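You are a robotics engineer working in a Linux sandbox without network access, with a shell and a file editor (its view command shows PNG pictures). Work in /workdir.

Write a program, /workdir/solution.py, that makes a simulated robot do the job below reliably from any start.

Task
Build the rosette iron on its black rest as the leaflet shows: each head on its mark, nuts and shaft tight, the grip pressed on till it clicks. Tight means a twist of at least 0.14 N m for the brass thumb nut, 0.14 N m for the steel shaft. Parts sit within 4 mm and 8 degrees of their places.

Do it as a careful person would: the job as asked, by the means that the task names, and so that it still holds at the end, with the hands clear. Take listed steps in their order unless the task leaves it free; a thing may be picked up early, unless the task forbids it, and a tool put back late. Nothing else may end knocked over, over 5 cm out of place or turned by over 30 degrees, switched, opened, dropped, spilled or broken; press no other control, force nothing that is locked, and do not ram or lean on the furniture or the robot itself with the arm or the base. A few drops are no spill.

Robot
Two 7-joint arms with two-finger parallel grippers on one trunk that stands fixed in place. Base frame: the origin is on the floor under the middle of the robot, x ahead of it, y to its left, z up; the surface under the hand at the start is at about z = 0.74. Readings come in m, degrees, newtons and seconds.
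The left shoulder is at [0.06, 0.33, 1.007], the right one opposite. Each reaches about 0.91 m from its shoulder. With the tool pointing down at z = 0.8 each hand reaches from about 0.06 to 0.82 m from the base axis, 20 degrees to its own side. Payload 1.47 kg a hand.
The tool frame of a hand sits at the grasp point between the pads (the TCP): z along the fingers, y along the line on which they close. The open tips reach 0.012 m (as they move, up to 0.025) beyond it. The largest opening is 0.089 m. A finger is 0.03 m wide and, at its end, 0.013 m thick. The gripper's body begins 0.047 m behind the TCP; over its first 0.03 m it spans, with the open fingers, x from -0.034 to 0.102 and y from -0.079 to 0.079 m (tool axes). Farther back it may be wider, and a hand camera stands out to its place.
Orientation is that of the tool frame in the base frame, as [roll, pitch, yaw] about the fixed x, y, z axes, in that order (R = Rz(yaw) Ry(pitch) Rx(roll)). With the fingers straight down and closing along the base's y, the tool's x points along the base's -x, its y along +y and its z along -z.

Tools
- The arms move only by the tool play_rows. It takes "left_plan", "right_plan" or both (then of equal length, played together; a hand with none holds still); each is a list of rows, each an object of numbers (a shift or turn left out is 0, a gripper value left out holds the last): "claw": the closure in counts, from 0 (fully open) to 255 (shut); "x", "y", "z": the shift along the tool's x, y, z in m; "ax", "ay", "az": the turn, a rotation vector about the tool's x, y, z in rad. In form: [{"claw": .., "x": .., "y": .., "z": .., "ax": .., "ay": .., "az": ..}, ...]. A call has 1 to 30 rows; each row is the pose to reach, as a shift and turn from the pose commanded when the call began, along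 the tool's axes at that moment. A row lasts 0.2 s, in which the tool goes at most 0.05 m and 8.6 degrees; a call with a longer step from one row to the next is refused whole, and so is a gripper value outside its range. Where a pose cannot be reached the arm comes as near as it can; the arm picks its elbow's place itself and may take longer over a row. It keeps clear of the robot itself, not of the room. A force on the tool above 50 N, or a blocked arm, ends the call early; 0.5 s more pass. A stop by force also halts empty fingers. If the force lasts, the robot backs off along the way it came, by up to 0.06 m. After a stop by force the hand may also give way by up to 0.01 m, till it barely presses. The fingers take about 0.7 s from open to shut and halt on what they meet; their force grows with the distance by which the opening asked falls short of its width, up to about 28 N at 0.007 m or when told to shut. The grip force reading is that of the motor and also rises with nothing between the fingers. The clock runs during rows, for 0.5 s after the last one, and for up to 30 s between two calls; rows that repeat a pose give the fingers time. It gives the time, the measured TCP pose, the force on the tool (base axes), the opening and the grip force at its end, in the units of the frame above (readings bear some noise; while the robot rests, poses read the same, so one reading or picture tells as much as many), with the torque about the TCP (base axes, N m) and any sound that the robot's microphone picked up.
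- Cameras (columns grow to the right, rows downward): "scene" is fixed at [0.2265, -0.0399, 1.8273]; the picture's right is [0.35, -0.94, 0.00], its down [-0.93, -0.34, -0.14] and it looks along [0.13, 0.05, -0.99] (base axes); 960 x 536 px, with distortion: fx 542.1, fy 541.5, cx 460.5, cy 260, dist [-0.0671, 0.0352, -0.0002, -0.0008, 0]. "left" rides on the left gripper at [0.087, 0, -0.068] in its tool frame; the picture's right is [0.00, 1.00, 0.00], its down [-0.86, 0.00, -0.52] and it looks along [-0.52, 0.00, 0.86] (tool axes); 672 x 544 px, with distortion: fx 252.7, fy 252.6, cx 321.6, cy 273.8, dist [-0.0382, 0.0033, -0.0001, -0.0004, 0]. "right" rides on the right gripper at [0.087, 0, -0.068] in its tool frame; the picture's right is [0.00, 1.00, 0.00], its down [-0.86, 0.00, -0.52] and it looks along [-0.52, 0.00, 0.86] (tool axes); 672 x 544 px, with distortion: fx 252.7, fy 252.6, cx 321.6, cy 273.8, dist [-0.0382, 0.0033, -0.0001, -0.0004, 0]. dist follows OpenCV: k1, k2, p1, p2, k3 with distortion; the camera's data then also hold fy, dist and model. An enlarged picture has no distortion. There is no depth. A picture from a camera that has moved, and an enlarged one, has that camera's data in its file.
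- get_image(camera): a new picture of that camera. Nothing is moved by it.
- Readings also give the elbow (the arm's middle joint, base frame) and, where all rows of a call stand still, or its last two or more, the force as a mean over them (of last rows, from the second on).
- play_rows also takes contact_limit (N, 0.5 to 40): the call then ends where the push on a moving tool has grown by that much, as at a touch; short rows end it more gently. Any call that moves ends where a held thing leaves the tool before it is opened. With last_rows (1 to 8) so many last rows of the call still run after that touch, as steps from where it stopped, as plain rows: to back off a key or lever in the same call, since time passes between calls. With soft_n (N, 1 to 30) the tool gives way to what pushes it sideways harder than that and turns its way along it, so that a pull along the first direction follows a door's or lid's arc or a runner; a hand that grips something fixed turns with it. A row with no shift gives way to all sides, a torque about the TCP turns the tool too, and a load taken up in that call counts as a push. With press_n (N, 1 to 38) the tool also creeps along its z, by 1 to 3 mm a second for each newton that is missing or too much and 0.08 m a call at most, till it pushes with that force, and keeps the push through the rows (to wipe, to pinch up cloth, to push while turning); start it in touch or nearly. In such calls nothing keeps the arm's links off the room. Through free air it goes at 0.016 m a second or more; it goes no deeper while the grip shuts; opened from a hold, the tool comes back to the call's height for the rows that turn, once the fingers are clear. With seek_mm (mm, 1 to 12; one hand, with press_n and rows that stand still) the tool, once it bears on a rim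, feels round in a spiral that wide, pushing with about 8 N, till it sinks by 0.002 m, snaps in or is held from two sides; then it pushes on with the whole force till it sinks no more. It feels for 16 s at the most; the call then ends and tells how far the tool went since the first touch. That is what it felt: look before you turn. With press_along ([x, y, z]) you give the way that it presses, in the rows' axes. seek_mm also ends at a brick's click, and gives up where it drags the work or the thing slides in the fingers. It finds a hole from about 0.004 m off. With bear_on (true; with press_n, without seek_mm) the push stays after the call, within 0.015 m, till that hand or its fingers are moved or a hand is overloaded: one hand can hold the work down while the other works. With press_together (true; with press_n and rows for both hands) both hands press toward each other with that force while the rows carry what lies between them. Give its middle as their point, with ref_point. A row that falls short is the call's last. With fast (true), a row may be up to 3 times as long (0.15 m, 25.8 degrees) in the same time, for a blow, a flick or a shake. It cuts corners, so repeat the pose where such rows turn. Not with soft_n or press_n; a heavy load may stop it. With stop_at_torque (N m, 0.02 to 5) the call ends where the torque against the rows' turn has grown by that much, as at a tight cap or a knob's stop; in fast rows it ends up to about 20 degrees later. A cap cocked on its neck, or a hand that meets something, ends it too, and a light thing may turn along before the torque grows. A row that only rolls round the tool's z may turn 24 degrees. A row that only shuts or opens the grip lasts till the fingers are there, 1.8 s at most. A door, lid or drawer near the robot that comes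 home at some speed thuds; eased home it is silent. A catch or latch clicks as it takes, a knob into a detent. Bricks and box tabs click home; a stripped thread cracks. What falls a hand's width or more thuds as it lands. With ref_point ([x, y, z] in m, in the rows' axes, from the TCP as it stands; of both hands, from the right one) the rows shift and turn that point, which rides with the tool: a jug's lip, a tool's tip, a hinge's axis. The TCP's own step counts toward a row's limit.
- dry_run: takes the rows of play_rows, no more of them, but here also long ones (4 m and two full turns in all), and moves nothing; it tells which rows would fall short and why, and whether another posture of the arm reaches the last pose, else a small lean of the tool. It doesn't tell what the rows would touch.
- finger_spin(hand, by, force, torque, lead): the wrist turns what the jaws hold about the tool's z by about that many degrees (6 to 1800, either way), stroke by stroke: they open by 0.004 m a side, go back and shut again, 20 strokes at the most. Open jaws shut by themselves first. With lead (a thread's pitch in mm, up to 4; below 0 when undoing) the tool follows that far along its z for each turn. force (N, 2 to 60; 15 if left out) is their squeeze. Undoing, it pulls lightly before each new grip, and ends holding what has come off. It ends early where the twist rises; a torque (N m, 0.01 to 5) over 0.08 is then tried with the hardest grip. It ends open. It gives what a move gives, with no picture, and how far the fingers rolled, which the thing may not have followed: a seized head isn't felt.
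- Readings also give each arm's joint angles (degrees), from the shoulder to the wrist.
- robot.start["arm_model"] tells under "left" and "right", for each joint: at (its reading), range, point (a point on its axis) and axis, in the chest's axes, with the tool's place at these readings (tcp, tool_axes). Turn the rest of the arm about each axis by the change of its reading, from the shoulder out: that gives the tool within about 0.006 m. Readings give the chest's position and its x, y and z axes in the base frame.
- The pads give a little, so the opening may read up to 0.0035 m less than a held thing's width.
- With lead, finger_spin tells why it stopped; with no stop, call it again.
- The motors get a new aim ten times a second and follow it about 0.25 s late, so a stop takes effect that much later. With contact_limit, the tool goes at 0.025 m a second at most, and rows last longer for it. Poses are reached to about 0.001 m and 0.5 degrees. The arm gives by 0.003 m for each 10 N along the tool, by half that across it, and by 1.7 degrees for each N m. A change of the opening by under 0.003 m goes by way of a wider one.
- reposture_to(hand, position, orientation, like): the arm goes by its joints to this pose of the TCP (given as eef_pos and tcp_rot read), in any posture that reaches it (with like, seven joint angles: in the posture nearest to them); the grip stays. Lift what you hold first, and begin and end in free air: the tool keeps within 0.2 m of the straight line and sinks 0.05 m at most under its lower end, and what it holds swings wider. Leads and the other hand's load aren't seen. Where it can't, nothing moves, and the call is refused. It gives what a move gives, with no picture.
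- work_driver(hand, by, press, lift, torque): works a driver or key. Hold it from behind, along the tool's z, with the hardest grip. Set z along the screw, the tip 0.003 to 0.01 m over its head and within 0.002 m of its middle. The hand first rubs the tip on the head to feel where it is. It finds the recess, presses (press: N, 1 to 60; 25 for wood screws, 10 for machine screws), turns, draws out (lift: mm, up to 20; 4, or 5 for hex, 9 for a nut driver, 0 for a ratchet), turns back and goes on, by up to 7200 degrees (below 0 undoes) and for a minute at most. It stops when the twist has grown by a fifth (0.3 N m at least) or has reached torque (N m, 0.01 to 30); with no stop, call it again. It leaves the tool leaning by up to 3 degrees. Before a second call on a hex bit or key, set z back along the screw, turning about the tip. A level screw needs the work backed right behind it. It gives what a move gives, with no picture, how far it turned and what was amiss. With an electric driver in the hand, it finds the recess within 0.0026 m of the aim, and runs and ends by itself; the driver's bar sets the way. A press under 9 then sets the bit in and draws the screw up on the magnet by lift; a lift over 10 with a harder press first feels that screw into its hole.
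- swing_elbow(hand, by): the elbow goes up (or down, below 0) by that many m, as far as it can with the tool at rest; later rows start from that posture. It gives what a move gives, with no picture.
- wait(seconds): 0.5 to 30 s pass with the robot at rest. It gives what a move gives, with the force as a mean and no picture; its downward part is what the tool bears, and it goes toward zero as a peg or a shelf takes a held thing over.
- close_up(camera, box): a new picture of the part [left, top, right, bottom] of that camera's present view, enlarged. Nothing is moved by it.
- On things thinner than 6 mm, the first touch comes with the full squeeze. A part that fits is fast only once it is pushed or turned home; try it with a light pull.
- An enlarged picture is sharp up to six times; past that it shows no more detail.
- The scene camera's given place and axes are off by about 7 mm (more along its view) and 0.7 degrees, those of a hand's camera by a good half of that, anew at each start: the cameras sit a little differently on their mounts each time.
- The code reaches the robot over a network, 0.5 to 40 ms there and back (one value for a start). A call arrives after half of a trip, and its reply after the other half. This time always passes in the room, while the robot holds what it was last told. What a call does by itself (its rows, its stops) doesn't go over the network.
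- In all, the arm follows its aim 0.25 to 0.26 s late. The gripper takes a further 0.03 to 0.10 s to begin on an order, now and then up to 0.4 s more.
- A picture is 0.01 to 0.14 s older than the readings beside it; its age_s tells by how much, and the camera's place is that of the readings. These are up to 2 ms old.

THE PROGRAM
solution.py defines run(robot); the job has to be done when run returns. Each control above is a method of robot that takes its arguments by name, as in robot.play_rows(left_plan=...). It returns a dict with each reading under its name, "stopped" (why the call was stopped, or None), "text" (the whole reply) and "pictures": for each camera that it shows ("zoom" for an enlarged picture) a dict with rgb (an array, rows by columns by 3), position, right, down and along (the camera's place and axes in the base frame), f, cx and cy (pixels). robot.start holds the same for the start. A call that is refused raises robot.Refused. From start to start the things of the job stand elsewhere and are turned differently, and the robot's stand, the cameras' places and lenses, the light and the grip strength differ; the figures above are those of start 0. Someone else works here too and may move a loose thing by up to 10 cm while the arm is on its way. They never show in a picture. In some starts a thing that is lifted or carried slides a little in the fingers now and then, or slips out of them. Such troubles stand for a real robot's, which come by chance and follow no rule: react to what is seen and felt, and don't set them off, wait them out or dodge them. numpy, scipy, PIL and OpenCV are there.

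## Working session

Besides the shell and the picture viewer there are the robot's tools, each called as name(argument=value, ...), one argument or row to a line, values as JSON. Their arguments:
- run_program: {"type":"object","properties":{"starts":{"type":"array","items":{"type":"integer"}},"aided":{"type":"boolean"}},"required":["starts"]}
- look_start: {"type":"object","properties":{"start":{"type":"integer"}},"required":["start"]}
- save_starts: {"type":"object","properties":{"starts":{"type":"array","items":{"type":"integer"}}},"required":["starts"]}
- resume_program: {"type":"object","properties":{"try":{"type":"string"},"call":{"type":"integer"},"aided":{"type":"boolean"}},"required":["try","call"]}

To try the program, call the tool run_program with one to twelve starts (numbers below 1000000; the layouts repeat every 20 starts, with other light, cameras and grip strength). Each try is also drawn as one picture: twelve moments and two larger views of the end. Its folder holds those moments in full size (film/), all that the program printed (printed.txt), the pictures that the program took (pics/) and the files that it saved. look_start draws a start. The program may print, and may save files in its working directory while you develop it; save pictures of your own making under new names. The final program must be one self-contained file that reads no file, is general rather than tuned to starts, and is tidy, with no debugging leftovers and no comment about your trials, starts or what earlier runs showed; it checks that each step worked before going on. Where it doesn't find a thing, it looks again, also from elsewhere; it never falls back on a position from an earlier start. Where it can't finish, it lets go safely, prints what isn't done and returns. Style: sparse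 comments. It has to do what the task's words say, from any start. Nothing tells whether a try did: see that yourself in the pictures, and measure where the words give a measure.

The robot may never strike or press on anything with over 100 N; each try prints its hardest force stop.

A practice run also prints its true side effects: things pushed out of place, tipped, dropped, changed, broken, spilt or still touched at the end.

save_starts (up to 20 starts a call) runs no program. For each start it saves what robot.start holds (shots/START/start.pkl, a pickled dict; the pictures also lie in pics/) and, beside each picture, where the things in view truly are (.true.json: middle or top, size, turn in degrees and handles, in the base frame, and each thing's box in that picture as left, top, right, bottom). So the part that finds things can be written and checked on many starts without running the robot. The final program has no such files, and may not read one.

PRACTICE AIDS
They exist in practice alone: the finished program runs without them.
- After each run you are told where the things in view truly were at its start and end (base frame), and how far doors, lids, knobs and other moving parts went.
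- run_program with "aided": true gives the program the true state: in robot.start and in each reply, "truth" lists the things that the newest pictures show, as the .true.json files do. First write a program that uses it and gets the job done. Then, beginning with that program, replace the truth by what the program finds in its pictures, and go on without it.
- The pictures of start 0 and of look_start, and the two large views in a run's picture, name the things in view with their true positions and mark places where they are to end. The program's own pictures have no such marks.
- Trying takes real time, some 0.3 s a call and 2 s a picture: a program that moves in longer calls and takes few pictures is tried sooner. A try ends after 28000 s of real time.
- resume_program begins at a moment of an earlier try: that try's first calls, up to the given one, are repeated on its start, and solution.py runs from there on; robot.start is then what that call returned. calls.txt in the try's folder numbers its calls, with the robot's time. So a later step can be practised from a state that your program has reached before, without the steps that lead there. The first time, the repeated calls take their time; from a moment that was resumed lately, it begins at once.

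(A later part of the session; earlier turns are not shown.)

```bash
cd /workdir && cat src/a_shapes.py src/b_vision.py
```

```text
"""Builds the rosette iron on its rest: heads, cross, thumb nuts, shaft, guard and grip."""
from collections import Counter, namedtuple
from contextlib import suppress
from functools import cached_property
from itertools import product

import cv2
import numpy as np
from scipy.optimize import least_squares
from scipy.spatial.transform import Rotation

MM = 0.001
DEG = np.pi / 180
UP = np.array([0.0, 0.0, 1.0])
BENCH, POCKETS = 0.740, 0.7489
HEADS = ('flower', 'wheel', 'star', 'heart')


class Trouble(Exception):
    """A step did not work."""


class Lost(Trouble):
    """A part was not found from anywhere."""


class NoRoom(Trouble):
    """No pose of the hand is both in reach and clear of other things."""


def turn(vector):
    return Rotation.from_rotvec(vector).as_matrix()


def turn_of(matrix):
    return Rotation.from_matrix(matrix).as_rotvec()


def unit(v):
    return v / np.maximum(np.linalg.norm(v, axis=-1, keepdims=True), 1e-12)


def wrap(angle, period=360):
    return (angle + period / 2) % period - period / 2


def polar(r, angle):
    return np.stack([r * np.cos(angle), r * np.sin(angle)], -1)


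def distances(a, b):
    return np.linalg.norm(np.asarray(a)[:, None, :2] - np.asarray(b)[None, :, :2], axis=2)


class Pose:
    def __init__(self, p, R=None):
        self.p = np.array(p, float)
        self.R = np.eye(3) if R is None else R

    def __mul__(self, other):
        return Pose(self.p + self.R @ other.p, self.R @ other.R)

    def inverse(self):
        return Pose(-self.R.T @ self.p, self.R.T)

    def out(self, points):
        return np.asarray(points) @ self.R.T + self.p

    def into(self, points):
        return (np.asarray(points) - self.p) @ self.R

    def raised(self, dz):
        return Pose(self.p + dz * UP, self.R)

    def spun(self, degrees):
        return Pose(self.p, self.R @ turn(UP * degrees * DEG))

    @property
    def yaw(self):
        return np.arctan2(self.R[1, 0], self.R[0, 0]) / DEG

    @property
    def tilt(self):
        return np.arccos(np.clip(self.R[2, 2], -1, 1)) / DEG


def upright(p, yaw=0.0):
    return Pose(p).spun(yaw)


def pointing_down(p, yaw, lean=0.0):
    """A tool pose; a lean above 0 swings the fingers toward the camera's side."""
    return Pose(p, turn(UP * yaw * DEG) @ np.diag([1.0, -1, -1]) @ turn([0, lean * DEG, 0]))


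# ---------------------------------------------------------------- the parts, in mm

def circle(r, centre=(0, 0)):
    return polar(r, np.linspace(0, 2 * np.pi, 73)) + centre


def head_outline(kind):
    """Centre line of the rim, and the outer ends of the spokes."""
    a = np.linspace(0, 2 * np.pi, 361)
    if kind == 'flower':
        return polar(15.4 + 13.5 * np.abs(np.cos(3 * a)) ** 0.5, a), polar(17, np.arange(30, 360, 60) * DEG)
    if kind == 'wheel':
        return circle(28.95), polar(28, np.arange(0, 360, 45) * DEG)
    if kind == 'star':
        corners = polar(np.resize([28.95, 14.5], 11), np.arange(11) * 36 * DEG)
        return corners, corners[1::2]
    length = 13 * np.cos(a) - 5 * np.cos(2 * a) - 2 * np.cos(3 * a) - np.cos(4 * a)
    return np.c_[1.67 * length - 1.1, 27.85 * np.sin(a) ** 3], np.array([[-6, 21], [-6, -21]])


def resample(line, step):
    line = np.asarray(line, float)
    run = np.r_[0, np.cumsum(np.linalg.norm(np.diff(line, axis=0), axis=1))]
    marks = np.linspace(0, run[-1], max(2, int(round(run[-1] / step)) + 1))
    ends = np.stack([np.interp(marks, run, column) for column in line.T], -1)
    return (ends[1:] + ends[:-1]) / 2, unit(np.diff(ends, axis=0))


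class Shape:
    """A turned body (z, r) with sharp edges on level faces."""

    def __init__(self, profile, period=None, reach=None, sides=(0, 0)):
        self.profile = np.array(profile, float) * MM
        self.height = self.profile[-1, 0]
        self.reach = self.profile[:, 1].max() if reach is None else reach * MM
        self.period = period
        self.edges = np.zeros((0, 7))
        spots, slopes = resample(self.profile, 2 * MM)
        keep = (slopes[:, 0] > 0.5) & (spots[:, 0] > sides[0] * MM) & (spots[:, 0] < sides[1] * MM)
        self.sides = np.c_[spots[keep], slopes[keep, 1] / slopes[keep, 0]]

    def edge(self, line, z, face=0, offset=0.0, step=1.5):
        """An edge; a bare steel face to the left of the line looks up (1) or down (-1)."""
        spots, along = resample(line, step)
        spots = spots + offset * np.c_[along[:, 1], -along[:, 0]]
        n = len(spots)
        rows = np.c_[spots * MM, np.full(n, z * MM), along, np.zeros(n), np.full(n, face)]
        self.edges = np.vstack([self.edges, rows])
        return self

    @cached_property
    def cloud(self):
        spots = np.vstack([resample(np.vstack([self.profile, [self.height, 0]]), 3 * MM)[0], self.profile])
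        rings = [np.c_[circle(r)[::2], np.full(37, z)] for z, r in spots]
        return np.vstack(rings + [self.edges[:, :3]])

    def attitudes(self, tilts, step):
        """Orientations at these tilts, leaning every way and rolled about the shape's own axis."""
        return [turn(UP * way * DEG) @ turn([0, tilt * DEG, 0]) @ turn(UP * roll * DEG)
                for tilt in tilts for way in range(0, 360 if tilt % 180 else 1, step)
                for roll in range(0, self.period or 1, step)]

    def inside(self, points):
        r = np.interp(points[..., 2], *self.profile.T, left=0, right=0)
        return np.hypot(points[..., 0], points[..., 1]) < r - 0.25 * MM

    def contour(self, eye):
        """Visible edge points from eye, the normals of their sight planes, and their faces."""
        edges = self.edges[self.edges[:, 6] * (eye[2] - self.edges[:, 2]) >= 0]
        points, faces = edges[:, :3], edges[:, 6]
        normals = unit(np.cross(edges[:, 3:6], eye - points))
        z, r, slope = self.sides.T
        cosine = (r + slope * (eye[2] - z)) / max(np.hypot(eye[0], eye[1]), 1e-6)
        ok = np.abs(cosine) < 0.98
        for sign in (-1, 1):
            angle = np.arctan2(eye[1], eye[0]) + sign * np.arccos(cosine[ok])
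            points = np.vstack([points, np.c_[polar(r[ok], angle), z[ok]]])
            normals = np.vstack([normals, unit(np.c_[polar(1, angle), -slope[ok]])])
            faces = np.r_[faces, np.zeros(ok.sum())]
        steps = np.r_[1, 2, 3:70:3][:, None] * MM
        seen = ~self.inside(points[:, None] + steps * unit(eye - points)[:, None]).any(1)
        return points[seen], normals[seen], faces[seen]


def head_shape(kind):
    period = {'flower': 60, 'wheel': 45, 'star': 72, 'heart': 360}[kind]
    shape = Shape([(0, 6), (45.9, 6), (46, 3), (64.5, 3), (66, 1.8)], period, 30, (24, 46))
    rim, spokes = head_outline(kind)
    lines = [rim] + [np.array([7 * unit(end), end - unit(end)]) for end in spokes]
    for (z, face), line, way in product(((14, 1), (0, -1)), lines, (1, -1)):
        shape.edge(line[::way], z, face, offset=0.9, step=2)
    return shape.edge(circle(5.9), 46, 1, step=1).edge(circle(1.9), 66, step=0.6)


def cross_shape():
    shape = Shape([(0, 10), (17.9, 10), (18, 4), (28.5, 4), (30, 3)], 90, 67)
    end = polar(10.3, np.linspace(-90, 90, 7) * DEG) + [56.57, 0]
    for (z, face), angle in product(((4, 1), (0, -1)), (45, 135, 225, 315)):
        R = turn(UP * angle * DEG)[:2, :2]
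        shape.edge(np.vstack([[12, -10.3], end, [12, 10.3]]) @ R.T, z, face, step=2.5)
        shape.edge(circle(4.25, [56.57, 0])[::-1] @ R.T, z, face, step=1.2)
    return shape.edge(circle(9.8), 18)


def turned_shapes():
    nut = Shape([(0, 7.3), (0.7, 8), (2.3, 8), (2.4, 9.8), (3.2, 10.6), (11.2, 10.6), (12, 9.8)], sides=(1, 11))
    for r, z in ((3.75, 0), (7.2, 0), (8, 2.3), (10.6, 3.2), (10.6, 11.2), (9.8, 12), (7.2, 12), (3.75, 12)):
        nut.edge(circle(r), z, step=0.5 if r < 8 else 1)
    shaft = Shape([(0, 11.5), (14, 11.5), (14.1, 8.5), (15, 8.5), (15.1, 6.5), (55.5, 6.5), (55.6, 3.8), (99, 3.8),
                   (102, 2.3)], sides=(1, 99))
    for r, z, face, step in ((11.5, 0, -1, 1), (11.5, 13.8, 1, 1), (6.5, 55.5, 1, 0.8), (2.3, 102, 1, 0.6)):
        shaft.edge(circle(r), z, face, step=step)
    guard = Shape([(0, 28), (8, 28), (10, 26)], sides=(0, 8))
    for r, z in ((4.45, 0), (28, 0), (28, 8), (26, 10), (4.45, 10)):
        guard.edge(circle(r), z, step=0.6 if r < 8 else 2)
    grip = Shape([(0, 10.4), (11.5, 10.4), (11.6, 9.5), (30, 11.7), (45, 13), (64.5, 13.5), (76, 11.5), (84, 5.5)],
                 sides=(1, 84))
    for r, z in ((10.4, 0), (10.2, 11.5), (11.5, 76)):
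        grip.edge(circle(r), z, step=1.2)
    return {'nut': nut, 'shaft': shaft, 'guard': guard, 'grip': grip}


def marks_shape():
    shape = Shape([(0, 0), (0.1, 0)], 360, 113)
    for kind, seat in SEATS.items():
        shape.edge(0.85 * head_outline(kind)[0] + seat.p[:2] / MM, 0)
    return shape


SEATS = {kind: Pose([x * MM, y * MM, 0]) for kind, (x, y) in zip(HEADS, ((40, 40), (40, -40), (-40, 40), (-40, -40)))}
MARKS = marks_shape()
SHAPES = {kind: head_shape(kind) for kind in HEADS} | {'cross': cross_shape()} | turned_shapes()


# ---------------------------------------------------------------- pictures

def finger_tip(gap):
    """How far the finger tips reach beyond the TCP at this opening."""
    return np.sqrt(0.05715 ** 2 - (gap / 2 - 0.0076) ** 2) - 0.03195


def inside_hand(points, gap, margin=0.0):
    """Which points, in the tool's axes, lie in the fingers, their links or the gripper's body."""
    x, y, z = np.abs(points[..., 0]) - margin, np.abs(points[..., 1]), points[..., 2] - margin
    back = finger_tip(gap) - z
    outer = gap / 2 + margin + np.where(back < 0.014, 0.009, 0.016) + 1.2 * np.maximum(back - 0.036, 0)
    finger = (back > 0) & (x < 0.016 + 0.006 * (back > 0.036)) & (y > gap / 2 - margin) & (y < outer)
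    return finger | ((z < -0.046) & (x < 0.04) & (y < 0.09))


class View:
    def __init__(self, picture, mount=np.zeros(6), gain=1.0, tool=None, gap=0.089):
        self.picture, self.tool, self.gap = picture, tool, gap
        self.f, self.centre = picture['f'], np.array([picture['cx'], picture['cy']])
        self.size = np.array(picture['rgb'].shape[1::-1])
        self.gain = gain
        self.cache = {}
        self.remount(mount)

    def remount(self, mount):
        self.eye = camera_pose(self.picture) * Pose(mount[:3], turn(mount[3:]))

    @property
    def rgb(self):
        return self.picture['rgb'] * np.float32(self.gain)

    def project(self, points):
        local = self.eye.into(points)
        return local[..., :2] / np.maximum(local[..., 2:], 1e-3) * self.f + self.centre

    def on_plane(self, pixels, z):
        pixels = np.asarray(pixels, float)
        rays = np.concatenate([(pixels - self.centre) / self.f, np.ones(pixels.shape[:-1] + (1,))], -1) @ self.eye.R.T
        return self.eye.p + rays * ((z - self.eye.p[2]) / np.minimum(rays[..., 2:], -0.05))

    def edge_on(self, pose):
        return abs(unit(pose.into(self.eye.p))[2]) < 0.24

    def sees(self, points):
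        pixels = self.project(points)
        seen = ((pixels > 3) & (pixels < self.size - 4)).all(-1)
        if self.tool is not None:
            local, eye = self.tool.into(points), self.tool.into(self.eye.p)
            for x in (0.016, 0.008, 0.0, -0.008, -0.016, 0.021, 0.039):
                share = ((x - eye[0]) / np.minimum(local[..., 0] - eye[0], -1e-6))[..., None]
                seen &= (share[..., 0] > 1) | ~inside_hand(eye + share * (local - eye), self.gap, 0.3 * MM)
        return seen

    def sample(self, image, points):
        pixels = self.project(points).astype(np.float32)
        return cv2.remap(image, pixels[..., 0], pixels[..., 1], cv2.INTER_LINEAR)

    def silhouettes(self, things):
        mask = np.zeros(self.size[::-1], np.uint8)
        for thing in things:
            pixels = np.clip(self.project(thing.pose.out(thing.shape.cloud[::3])), -3000, 3000)
            cv2.fillConvexPoly(mask, cv2.convexHull(np.int32(pixels)), 1)
        return cv2.dilate(mask, disc(11))

    def edge_field(self):
        if 'edges' not in self.cache:
            self.cache['edges'] = edge_field(self.rgb, max(0.8, self.f / 1000))
        return self.cache['edges']


def camera_pose(picture):
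    u, _, v = np.linalg.svd(np.c_[picture['right'], picture['down'], picture['along']])
    return Pose(picture['position'], u @ v)


def greyness(rgb):
    return rgb[..., 2] - 0.55 * np.maximum(rgb[..., 0], rgb[..., 1])


def edge_field(rgb, blur):
    """Per pixel: strength and doubled direction of the colour edge, and the way toward bare steel."""
    rgb = cv2.GaussianBlur(rgb, (0, 0), blur)
    gx, gy = (cv2.Sobel(rgb, cv2.CV_32F, k, 1 - k, scale=blur / 8) for k in (1, 0))
    xx, yy, xy = (cv2.transform(a * b, np.ones((1, 3))) for a, b in ((gx, gx), (gy, gy), (gx, gy)))
    power = xx + yy
    crest = power / (cv2.dilate(power, np.ones((3, 3)), iterations=int(round(blur + 0.3))) + 1e-3)
    scale = crest / (power + 30)
    grey = greyness(rgb)
    return np.dstack([(xx - yy) * scale, 2 * xy * scale] + [cv2.Sobel(grey, cv2.CV_32F, k, 1 - k) for k in (1, 0)])


def edge_profiles(view, shape, pose, offsets):
    """How edge-like the picture is at each offset across each visible edge point of the shape."""
    points, normals, faces = shape.contour(pose.into(view.eye.p))
    points, normals = pose.out(points), normals @ pose.R.T
    seen = view.sees(points)
    points, normals, grey = points[seen], normals[seen], (faces[seen, None] > 0) & (pose.tilt < 45)
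    if not len(points):
        return points, normals, np.zeros((0, len(offsets)))
    field = view.sample(view.edge_field(), points[:, None] + offsets[:, None] * normals[:, None])
    nx, ny = unit(normals @ view.eye.R[:, :2]).T[..., None]
    support = np.maximum(field[..., 0] * (nx * nx - ny * ny) + field[..., 1] * 2 * nx * ny, 0) ** 2
    wrong_way = field[..., 2] * nx + field[..., 3] * ny > 0
    return points, normals, support * (1 - 0.85 * grey * wrong_way)


def match(view, shape, pose):
    """The share of the shape's edges that the picture shows."""
    pixel = np.linalg.norm(pose.p - view.eye.p) / view.f
    support = edge_profiles(view, shape, pose, np.linspace(-1, 1, 5) * max(0.3 * MM, 0.6 * pixel))[2]
    return support.max(1).sum() / max(len(support), 40)


def fit(views, shape, guess, spread, axes=np.eye(3), start=None, blurs=(1.6, 1.0, 0.6, 0.35, 0.22)):
    """Pulls the shape onto the edges; spread is the doubt about guess, in mm and degrees along axes."""
    frame = np.kron(np.eye(2), axes)
    prior = frame @ np.diag((np.array(spread) * np.repeat([MM, DEG], 3)) ** -2.0) @ frame.T
    pose = start or guess
    for blur in np.array(blurs) * MM:
        offsets = np.linspace(-3.5, 3.5, 29) * blur
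        points, normals, support = map(np.vstack, zip(*(edge_profiles(v, shape, pose, offsets) for v in views)))
        slopes = np.c_[normals, np.cross(points - pose.p, normals)]
        drift = np.r_[pose.p - guess.p, turn_of(pose.R @ guess.R.T)]
        step = np.zeros(6)
        for _ in range(8):
            pull = support * np.exp(-0.5 * ((offsets - (slopes @ step)[:, None]) / blur) ** 2)
            total = pull.sum(1)
            weighted = slopes.T * (total / (total + 0.5) / (2 * blur) ** 2)
            target = pull @ offsets / np.maximum(total, 1e-9)
            step = np.linalg.solve(weighted @ slopes + prior, weighted @ target - prior @ drift)
        pose = Pose(pose.p + step[:3], turn(step[3:]) @ pose.R)
    scores = [match(view, shape, pose) for view in views]
    return pose, min(np.average(scores, weights=[view.f for view in views]), 1.5 * min(scores))


def best_fit(views, shape, starts, spread, axes=np.eye(3), keep=3):
    rough = [fit(views, shape, s, spread, axes, s, (1.2, 0.7, 0.45)) + (s,) for s in starts]
    rough.sort(key=lambda r: -r[1])
    fine = [fit(views, shape, s, spread, axes, pose, (0.5, 0.35, 0.22, 0.22)) for pose, _, s in rough[:keep]]
    return max(fine, key=lambda r: r[1])


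def lattice(axes, *reaches, step=MM):
    """Shifts along the columns of axes, each up to its reach in mm."""
    ticks = [np.arange(-round(r * MM / step), round(r * MM / step) + 1) * step for r in reaches]
    return np.stack(np.meshgrid(*ticks), -1).reshape(-1, 3) @ axes.T


def scan(views, shape, poses, shifts, count=3, blur=0.5):
    """The few shifted poses whose edges are best seen."""
    scores = np.zeros((len(poses), len(shifts)))
    for view in views:
        sigma = blur * MM * view.f / np.linalg.norm(poses[0].p - view.eye.p)
        field = cv2.GaussianBlur(view.edge_field()[..., :2], (0, 0), sigma)
        lens = np.array([[view.f, 0, view.centre[0]], [0, view.f, view.centre[1]], [0, 0, 1]]) @ view.eye.R.T
        moves = np.float32(lens @ shifts.T)[:, :, None]
        for row, pose in zip(scores, poses):
            points, normals, _ = shape.contour(pose.into(view.eye.p))
            points, normals = pose.out(points), normals @ pose.R.T
            seen = view.sees(points)
            if seen.any():
                nx, ny = unit(normals[seen] @ view.eye.R[:, :2]).T
                u, v, w = moves + np.float32(lens @ (points[seen] - view.eye.p).T)[:, None]
                found = cv2.remap(field, u / w, v / w, cv2.INTER_NEAREST).reshape(len(shifts), -1)
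                row += found @ np.float32(np.c_[nx * nx - ny * ny, 2 * nx * ny]).ravel() / max(seen.sum(), 40)
    picked = []
    for _ in range(count):
        i, j = np.unravel_index(scores.argmax(), scores.shape)
        picked.append(Pose(poses[i].p + shifts[j], poses[i].R))
        scores[i, np.linalg.norm(shifts - shifts[j], axis=1) < 4.4 * blur * MM] = -9
    return picked
```

```bash
cd /workdir && cat src/c_find.py src/d_arm.py
```

```text
# ---------------------------------------------------------------- finding things

class Grid:
    """A level raster over the bench; rows run along y, columns along x."""

    def __init__(self, low, high, step):
        self.low, self.step = np.array(low[:2], float), step
        self.shape = tuple(np.maximum(np.ceil((np.array(high[:2]) - self.low) / step), 1).astype(int)[::-1])

    def points(self, z):
        rows, columns = np.indices(self.shape)
        return np.dstack([self.place(np.dstack([columns, rows])), np.full(self.shape, z)])

    def place(self, cells):
        return self.low + np.asarray(cells) * self.step

    def cell(self, places):
        return (np.asarray(places)[..., :2] - self.low) / self.step

    def read(self, image, places):
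        cells = np.clip(np.round(self.cell(places)).astype(int), 0, np.array(self.shape[::-1]) - 1)
        return image[cells[..., 1], cells[..., 0]]

    def draw(self, view, z):
        """The view as seen from straight above at height z, and where it is valid."""
        points = self.points(z)
        seen = cv2.resize(view.sees(points[1::3, 1::3]).astype(np.uint8), self.shape[::-1])
        return view.sample(view.rgb, points), cv2.erode(seen, np.ones((5, 5))) > 0


def footprint(view, low, high, step):
    corners = view.on_plane(np.array([[0, 0], [0, 1], [1, 0], [1, 1]]) * view.size, BENCH)[:, :2]
    low, high = np.maximum(corners.min(0), low), np.minimum(corners.max(0), high)
    return Grid(low, np.maximum(high, low + 0.15), step)


def disc(size):
    return cv2.getStructuringElement(cv2.MORPH_ELLIPSE, (int(size) | 1,) * 2)


def tidy(mask, opening, closing):
    mask = cv2.morphologyEx(mask.astype(np.uint8), cv2.MORPH_OPEN, disc(opening))
    return cv2.morphologyEx(mask, cv2.MORPH_CLOSE, disc(closing))


def blobs(mask, grid):
    """(centre, area in mm², outline) of each patch."""
    found = []
    for line in cv2.findContours(mask, cv2.RETR_EXTERNAL, cv2.CHAIN_APPROX_NONE)[0]:
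        m = cv2.moments(line)
        if m['m00'] > 4:
            centre = grid.place([m['m10'] / m['m00'], m['m01'] / m['m00']])
            found.append((centre, m['m00'] * (grid.step / MM) ** 2, grid.place(line[:, 0])))
    return found


def wood_balance(rgb):
    """Channel gains that give the bench its usual tone."""
    r, g, b = rgb[::3, ::3].reshape(-1, 3).T + 1.0
    wood = (r > 60) & (r < 250) & (g < 0.96 * r) & (g > 0.68 * r) & (b < 0.83 * g) & (b > 0.48 * g)
    if wood.mean() < 0.03:
        return np.ones(3)
    return np.array([1, 0.82 / np.median(g[wood] / r[wood]), 0.56 / np.median(b[wood] / r[wood])])


def colours(rgb):
    hue, sat, val = cv2.split(cv2.cvtColor(cv2.GaussianBlur(rgb, (0, 0), 0.7), cv2.COLOR_RGB2HSV))
    wood = (hue > 30) & (hue < 41) & (sat > 0.22) & (sat < 0.68) & (val > 45)
    if wood.mean() > 0.05:
        hue = hue + 35.5 - np.median(hue[wood])
    hue = wrap(hue)
    return {
        'wood': wood,
        'green': (hue > 105) & (hue < 175) & (sat > 0.12) & (val > 25),
        'blue': (hue < -120) & (hue > -165) & (sat > 0.3) & (val > 35),
        'white': (sat < np.where((hue > 105) & (hue < 175), 0.1, 0.21)) & (val > 75),
        'red': (np.abs(hue - 5) < 14) & (sat > 0.5) & (val > 60),
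        'brass': (hue > 39.3) & (hue < 62) & (val > 55) & ((sat > 0.72) | ((hue > 40.5) & (sat > 0.3) & (val > 190))),
        'orange': (hue > 8) & (val > 55) & (((hue < 33.3) & (sat > 0.68)) | ((hue < 28) & (sat > 0.2) & (val > 170))),
    }


def find_rest(view):
    """The rest's pose, from four red marks on the corners of a square, or None."""
    z = POCKETS
    grid = footprint(view, [0.1, -0.6], [0.9, 0.6], 1.5 * MM)
    rgb, seen = grid.draw(view, z)
    marks = np.array([c for c, area, _ in blobs(tidy(colours(rgb)['red'] & seen, 1, 5), grid) if 450 < area < 2400])
    for a in marks:
        for b in marks:
            middle, half = (a + b) / 2, (a - b) / 2
            others = middle + np.outer([1, -1], [-half[1], half[0]])
            if abs(np.hypot(*half) - 56.6 * MM) < 4 * MM and distances(marks, others).min(0).max() < 7 * MM:
                yaw = np.arctan2(half[1], half[0]) / DEG + 45
                starts = [upright([*middle, z], yaw + quarter) for quarter in (0, 90, 180, 270)]
                pose, score = best_fit([view], MARKS, starts, (5, 5, 8, 1, 1, 2), keep=1)
                return upright([*view.on_plane(view.project(pose.p), z)], pose.yaw) if score > 0.45 else None
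    return None


def calibrate(views):
    """The camera's true seat on the hand and the rest's pose, from views of the marks at several turns."""
    corners = np.array([seat.p for seat in SEATS.values()])
    sightings = []
    for view in views:
        rest = find_rest(view)
        if rest is not None:
            pose = fit([view], MARKS, rest, (9, 9, 9, 2, 2, 3))[0]
            sightings.append((view, view.project(pose.out(corners)), rest))
    if len(sightings) < 4:
        raise Trouble('the marks were not seen well enough to set the camera')

    def errors(x):
        found, places = [], upright(x[6:9], x[9]).out(corners)
        for view, pixels, _ in sightings:
            view.remount(x[:6])
            found.append((view.on_plane(pixels, x[8]) - places)[:, :2].ravel() / (0.1 * MM))
        return np.concatenate(found + [x[:3] / (8 * MM), x[3:6] / DEG, [(x[8] - POCKETS) / (0.1 * MM)]])

    rest = sightings[0][2]
    x = least_squares(errors, np.r_[np.zeros(6), rest.p, rest.yaw], x_scale=[MM] * 9 + [1]).x
    x = least_squares(errors, x, x_scale=[MM] * 9 + [1], loss='soft_l1', f_scale=2).x
    return x[:6], upright(x[6:9], x[9]), np.sqrt(np.mean(errors(x)[:-7] ** 2)) * 0.1 * MM


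class Search:
    """Looks for loose parts in one view."""

    # colour, (height, radius) of the discs that show it, least share
    DISCS = {'nut': ('brass', [(8, 10)], 0.22), 'guard': ('orange', [(9, 26)], 0.6),
             'grip': ('orange', [(20, 9), (42, 12), (66, 13), (78, 9)], 0.6),
             'shaft': ('glint', [(17, 12), (59, 7), (105, 4)], 0.12)}

    def __init__(self, view, bench):
        self.view, self.grid = view, footprint(view, bench.low, bench.high, 2 * MM)
        self.tones = {name: mask.astype(np.float32) for name, mask in colours(view.rgb).items()}
        width = max(5, 9 * MM * view.f / (view.eye.p[2] - BENCH))
        glint = cv2.morphologyEx(greyness(view.rgb), cv2.MORPH_TOPHAT, np.ones((int(width),) * 2))
        self.tones['glint'] = np.clip(glint / 25 - 0.4, 0, 1)
        self.tones['brass'] *= 1 - view.silhouettes([t for t in bench.built.values() if t.kind == 'nut'])
        self.seen = view.sees(self.grid.points(BENCH + 4 * MM))
        self.on_rest = bench.on_rest(self.grid.points(0))
        self.ground = self.tone('wood', 0) + self.tone('green', 0) > 0.5
        self.paper = np.zeros(self.grid.shape, np.uint8)
        white = tidy(tidy((self.tone('white', 0) > 0.5) & ~self.on_rest, 1, 3), 19, 31)
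        for line in cv2.findContours(white, cv2.RETR_EXTERNAL, cv2.CHAIN_APPROX_SIMPLE)[0]:
            cv2.fillConvexPoly(self.paper, cv2.convexHull(line), 1)
        self.open = self.seen & (cv2.dilate(self.paper, disc(7)) == 0)
        self.spectra = {}

    def tone(self, name, z):
        return self.view.sample(self.tones[name], self.grid.points(BENCH + 4 * MM + z))

    def peaks(self, score, least, radius, count, apart=12 * MM):
        rows, columns = np.nonzero((score >= cv2.dilate(score, disc(9))) & (score > least) & self.open)
        found = []
        for k in np.argsort(-score[rows, columns]):
            place = self.grid.place([columns[k], rows[k]])
            ring = circle(radius + 10 * MM, place)
            seen = self.grid.read(self.seen, ring)
            if seen.mean() > 0.4 and self.grid.read(self.ground, ring)[seen].mean() > 0.25:
                if all(np.hypot(*(place - other)) > apart for other, _ in found):
                    found.append((place, (rows[k], columns[k])))
            if len(found) == count:
                break
        return found

    def spectrum(self, z):
        if z not in self.spectra:
            fine = Grid(self.grid.low, self.grid.place(self.grid.shape[::-1]), MM)
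            rgb, seen = fine.draw(self.view, BENCH + 5 * MM + z)
            field = cv2.GaussianBlur(edge_field(rgb, 0.7)[..., :2] * seen[..., None], (0, 0), 1.1)[::2, ::2]
            size = [cv2.getOptimalDFTSize(n + 34) for n in self.grid.shape]
            self.spectra[z] = cv2.dft(np.pad(field, [(0, a - b) for a, b in zip(size + [2], field.shape)]))
        return self.spectra[z]

    def by_outline(self, kind, count):
        shape = SHAPES[kind]
        edges = shape.edges[shape.edges[:, 2] == shape.edges[0, 2]]
        spectrum = self.spectrum(edges[0, 2])
        yaws = np.arange(0, shape.period, 3 if kind == 'cross' else 6)
        maps = []
        for yaw in yaws:
            spots = upright([0, 0, 0], yaw).out(edges[:, :3])[:, :2] / self.grid.step
            doubled = -polar(1, 2 * (np.arctan2(edges[:, 4], edges[:, 3]) + yaw * DEG)) / len(edges)
            pattern = np.zeros_like(spectrum)
            for corner in np.ndindex(2, 2):
                cells = np.floor(spots).astype(int) + corner
                np.add.at(pattern, (cells[:, 1], cells[:, 0]), doubled * (1 - np.abs(spots - cells)).prod(1)[:, None])
            likeness = cv2.idft(cv2.mulSpectrums(spectrum, cv2.dft(pattern), 0, conjB=True), flags=cv2.DFT_SCALE)
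            maps.append(likeness[:self.grid.shape[0], :self.grid.shape[1], 0])
        which = np.argmax(maps, 0)
        return [upright([*place, BENCH + 5 * MM], yaws[which[cell]])
                for place, cell in self.peaks(np.max(maps, 0), 0.12, shape.reach, count)]

    def by_colour(self, kind, count):
        tone, discs, least = self.DISCS[kind]
        shares = []
        for z, r in discs:
            layer = self.tone(tone, z * MM)
            shares.append(cv2.filter2D(layer, -1, disc(r) / disc(r).sum()))
        share = np.maximum(np.prod(shares, 0), 0) ** (1 / len(discs))
        return [upright([*place, BENCH + 4 * MM]) for place, _ in self.peaks(share, least, SHAPES[kind].reach, count)]

    def tangles(self, known, count):
        """Places with edges in all directions that no known thing accounts for."""
        field = self.view.edge_field()[..., :2] * (1 - self.view.silhouettes(known))[..., None]
        field = field * (np.linalg.norm(field, axis=2, keepdims=True) > 0.3)
        sigma = 8 * MM * self.view.f / (self.view.eye.p[2] - BENCH)
        smooth = cv2.GaussianBlur(np.dstack([field, np.linalg.norm(field, axis=2)]), (0, 0), sigma)
        self.tones['tangle'] = smooth[..., 2] - np.linalg.norm(smooth[..., :2], axis=2)
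        return [place for place, _ in self.peaks(self.tone('tangle', 12 * MM), 0.03, 0.04, count, 0.035)]

    def belief(self, kind, pose):
        """Above 1 where such a part is taken to lie."""
        belief = match(self.view, SHAPES[kind], pose) / PARTS[kind].least
        if kind == 'nut':
            spots = pose.out([0, 0, 0.006]) + lattice(np.eye(3), 6, 6, 0, step=2 * MM)
            brass = self.view.sample(self.tones['brass'], spots[None]).mean()
            return min(max(belief, brass / 0.27), brass / 0.1)
        return belief

    def guesses(self, kind, count=2):
        return self.by_colour(kind, count) if kind in self.DISCS else self.by_outline(kind, count)


# ---------------------------------------------------------------- the arms

GIVE = 0.3 * MM  # along the tool, for each newton

# a point on a screw in the base frame and in the tool's, the screw's axis in the tool's, the opening between strokes,
# and the wrist's range
Stance = namedtuple('Stance', 'centre pivot axis opening low high')


def split_turn(R):
    """A tool's orientation as its yaw and its lean away from straight down (a level rotation vector)."""
    axis = np.cross(-UP, R[:, 2])
    lean = unit(axis) * np.arctan2(np.linalg.norm(axis), -R[2, 2])
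    return Pose([0, 0, 0], turn(-lean) @ R).yaw, lean


def join_turn(yaw, lean):
    return turn(lean) @ pointing_down(UP, yaw).R


def as_row(step):
    return dict(zip(('x', 'y', 'z', 'ax', 'ay', 'az'), step.tolist()))


def claw_for(gap):
    return int(np.clip(round((1 - gap / 0.0888) * 255), 0, 255))


class Arm:
    def __init__(self, robot, hand):
        self.robot, self.hand, self.side = robot, hand, 1 if hand == 'left' else -1
        self.reply = robot.start
        self.model = robot.start['arm_model'][hand]
        self.chest = Pose(robot.start['chest position'], np.array(robot.start['chest axes']).T)
        self.shoulder = self.chest.out(self.model['point'][0])
        self.lens = robot.start['pictures'][hand]
        self.camera = self.pose.inverse() * camera_pose(self.lens)
        self.mount, self.gain = np.zeros(6), wood_balance(self.lens['rgb'])
        self.aim, self.samples = self.pose, 1
        self.wall, self.jaws = np.inf, np.zeros(3)
        self.load = self.rest = self.home = None
        self.trail, self.clicked = [], False

    def reading(self, name):
        return self.reply[f'{self.hand}_{name}']

    @property
    def pose(self):
        return Pose(self.reading('eef_pos'), Rotation.from_euler('xyz', self.reading('tcp_rot'), degrees=True).as_matrix())

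    @property
    def gap(self):
        return self.reading('finger_gap')

    def bearing(self, p):
        return np.arctan2(p[1] - self.shoulder[1], p[0] - self.shoulder[0]) / DEG

    def twist(self, pose):
        """How far the wrist is wound from its middle at this pose."""
        return wrap(split_turn(pose.R)[0] - self.bearing(pose.p))

    def forward(self, angles):
        """The tool's pose, and each joint's axis and place."""
        pose, axes, points = self.chest, [], []
        turns = turn(unit(np.array(self.model['axis'])) * (np.subtract(angles, self.model['at']) * DEG)[:, None])
        for axis, point, R in zip(self.model['axis'], self.model['point'], turns):
            axes.append(pose.R @ axis)
            points.append(pose.out(point))
            pose = pose * Pose(point - R @ point, R)
        return pose * Pose(self.model['tcp'], np.array(self.model['tool_axes']).T), np.array(axes), np.array(points)

    def solve(self, angles, goal, free=1):
        """The nearest joint angles that reach goal, or None."""
        for _ in range(25):
            pose, axes, points = self.forward(angles)
            error = np.r_[goal.p - pose.p, turn_of(goal.R @ pose.R.T)]
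            if np.linalg.norm(error) < 2 * MM:
                return angles
            slopes = np.c_[np.cross(axes, pose.p - points), axes].T * free
            step = slopes.T @ np.linalg.solve(slopes @ slopes.T + 1e-4 * np.eye(6), error) / DEG
            angles = angles + step / max(1, np.abs(step).max() / 20)
        return None

    def strain(self, angles, margin):
        """Above 0 where a joint is near its end or the elbow near the wall."""
        if angles is None:
            return np.inf
        low, high = np.array(self.model['range'], float).T
        low[3] = 22
        _, axes, points = self.forward(angles)
        elbow = points[3, 1] + 0.125 * abs(axes[3, 1])
        return max((low - angles).max(), (angles - high).max(), (elbow - self.wall + 0.02) / (3 * MM)) + margin

    def posture(self, goal):
        """Easy joint angles that reach goal, or None."""
        for swing in (0, 25, -25, 50, -50):
            angles = np.array([-self.side * self.bearing(goal.p), 15, swing, 100, 0, 65, self.side * self.twist(goal)])
            angles = self.solve(angles, goal, [1, 1, 0, 1, 1, 1, 1])
            if self.strain(angles, 5) < 0:
                return angles
        return None

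    def follows(self, poses):
        """Whether the arm gets along these poses from its present posture."""
        angles = np.array(self.reading('joint angles'))
        allowed = max(self.strain(angles, 2) + 0.5, 0)
        for pose in poses:
            angles = self.solve(angles, pose)
            if self.strain(angles, 2) > allowed:
                return False
        return self.strain(angles, 3) < 0 and abs(angles[2]) < 75

    def spare_reach(self, tool):
        """How much farther the arm could stretch at this pose."""
        along = tool.R[:, 2]
        outward = unit(np.cross(np.cross(tool.p - self.shoulder, UP), along))
        return 0.642 - np.linalg.norm(tool.p - 0.247 * along - 0.076 * outward - self.shoulder)

    def call(self, name, **arguments):
        self.reply = getattr(self.robot, name)(**arguments)
        stopped = self.reply['stopped']
        self.clicked |= 'snap' in self.reply['text']
        if self.load and (self.gap < 3 * MM or 'left the tool' in (stopped or '')):
            self.take_aim_from_readings()
            raise Trouble(f'the {self.load.kind} slipped')
        return stopped

    def play(self, rows, **options):
        return self.call('play_rows', **{f'{self.hand}_plan': rows}, **options)

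    def take_aim_from_readings(self):
        self.aim, self.samples = self.pose, 1

    def refine_aim(self):
        self.samples = min(self.samples + 1, 6)
        off = self.aim.inverse() * self.pose
        self.aim = self.aim * Pose(off.p / self.samples, turn(turn_of(off.R) / self.samples))

    def row(self, pose):
        step = self.aim.inverse() * pose
        return as_row(np.r_[step.p, turn_of(step.R)])

    def path(self, goals, step=0.04):
        """Poses from the present aim by way of the goals, turning the way that the wrist can."""
        poses = []
        for a, b in zip([self.aim, *goals], goals):
            (_, lean_a), (_, lean_b) = split_turn(a.R), split_turn(b.R)
            yaw_a, yaw_b = (self.bearing(pose.p) + self.twist(pose) for pose in (a, b))
            swing = np.hypot(yaw_b - yaw_a, np.linalg.norm(lean_b - lean_a) / DEG)
            count = int(np.ceil(max(np.linalg.norm(b.p - a.p) / step, swing / 8.2, 1e-6)))
            poses += [Pose(a.p + s * (b.p - a.p), join_turn(yaw_a + s * (yaw_b - yaw_a), lean_a + s * (lean_b - lean_a)))
                      for s in np.arange(1, count + 1) / count]
        return poses

    def move(self, *goals, step=0.04, gap=None, settle=2):
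        """Through free air, by way of the goals."""
        poses = self.path(goals, step) + [goals[-1]] * settle
        for part in np.array_split(poses, -(-len(poses) // 21)):
            rows = [self.row(pose) for pose in part]
            if gap is not None:
                rows[0]['claw'] = claw_for(gap)
            stopped = self.play(rows)
            self.aim = part[-1]
            if stopped or np.linalg.norm(self.pose.p - self.aim.p) > 0.025:
                self.take_aim_from_readings()
                raise Trouble(f'the {self.hand} arm did not get through: {stopped or "it fell short"}')
        if settle and np.linalg.norm(self.pose.p - self.aim.p) > 2.5 * MM:
            self.take_aim_from_readings()
            self.move(goals[-1], goals[-1], step=step, settle=0)
        if np.linalg.norm(self.pose.p - self.aim.p) > 6 * MM:
            self.take_aim_from_readings()
            raise Trouble(f'the {self.hand} arm fell short')
        if settle:
            self.refine_aim()

    def reposture(self, goal):
        angles = self.posture(goal)
        if angles is None:
            raise Trouble(f'the {self.hand} arm cannot reach {goal.p.round(2)}')
        stopped = self.call('reposture_to', hand=self.hand, position=goal.p.tolist(), like=angles.tolist(),
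                            orientation=Rotation.from_matrix(goal.R).as_euler('xyz', degrees=True).tolist())
        self.aim, self.samples = goal, 6
        if stopped:
            self.take_aim_from_readings()
            raise Trouble(f'the {self.hand} arm was stopped: {stopped}')

    def touch(self, goal, limit, step):
        """Straight toward goal till something is felt; tells whether it was."""
        start, poses = self.aim, self.path([goal], step)
        for part in np.array_split(poses, -(-len(poses) // 30)):
            stopped = self.play([self.row(pose) for pose in part], contact_limit=limit)
            self.aim = part[-1]
            if stopped:
                way = unit(goal.p - start.p)
                self.aim = Pose(start.p + way * ((self.pose.p - start.p) @ way), self.aim.R)
                if np.linalg.norm(self.aim.p - self.pose.p) > 2 * MM:
                    self.take_aim_from_readings()
                return True
        return False

    def roll(self, stance, gap, degrees, step, push=0.0, sink=0.0, **options):
        """Centres, sets the fingers, bears down by push and turns clockwise, sinking on the way."""
        count = int(np.ceil(abs(degrees) / step))
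        shift = self.aim.into(stance.centre) - stance.pivot
        steps = [np.r_[shift, 0, 0, 0]] * 2
        steps += [np.r_[shift + stance.axis * (push + sink * share), stance.axis * degrees * DEG * share]
                  for share in np.arange(push == 0, count + 1) / count]
        rows = [as_row(step) for step in steps]
        rows[1]['claw'] = claw_for(gap)
        stopped = self.play(rows, ref_point=stance.pivot.tolist(), **options)
        self.aim = self.aim * Pose(stance.pivot + steps[-1][:3], turn(steps[-1][3:])) * Pose(-stance.pivot)
        if stopped:
            self.take_aim_from_readings()
        return stopped

    def drive(self, stance, degrees, step, push=0.0, pitch=0.0, limit=None):
        """One stroke on a screwed part, from open to open; tells whether the twist reached limit."""
        twist = self.twist(self.aim)
        start = np.clip(twist, stance.low + max(degrees, 0), stance.high + min(degrees, 0))
        if abs(start - twist) > 1 and self.roll(stance, stance.opening, twist - start, 24 if stance.axis[2] == 1 else 8):
            raise Trouble('the open hand was stopped at the screw')
        self.refine_aim()
        options = {'stop_at_torque': limit} if limit else {}
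        stopped = self.roll(stance, 0, degrees, step, GIVE * push, pitch * degrees / 360, **options)
        relief = stance.axis * (0 if stopped else -GIVE * push)
        self.play([as_row(relief), as_row(relief) | {'claw': claw_for(stance.opening)}])
        self.aim = self.aim * Pose(relief)
        if stopped and 'torque' not in stopped:
            raise Trouble(f'the turning hand was stopped: {stopped}')
        return bool(stopped)

    def grip(self, gap=0.0):
        self.play([{'claw': claw_for(gap)}])

    def look(self, points):
        """An enlarged picture that takes in these points."""
        local = (self.pose * self.camera).into(points)
        ray = local[:, :2] / np.maximum(local[:, 2:], 0.02)
        square = np.minimum((ray ** 2).sum(1, keepdims=True), 3)
        ray = ray * (1 + self.lens['dist'][0] * square + self.lens['dist'][1] * square ** 2)
        size = np.array(self.lens['rgb'].shape[1::-1])
        pixels = np.clip(ray * self.lens['f'] + [self.lens['cx'], self.lens['cy']], 0, size)
        half = size / 2 * np.clip(((np.ptp(pixels, axis=0) + 16) / size).max(), 1 / 6, 1)
        middle = np.clip((pixels.min(0) + pixels.max(0)) / 2, half, size - half)
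        box = np.round(np.r_[middle - half, middle + half]).astype(int).tolist()
        picture = self.robot.close_up(camera=self.hand, box=box)['pictures']['zoom']
        return View(picture, self.mount, self.gain, camera_pose(picture) * self.camera.inverse(), self.gap)
```

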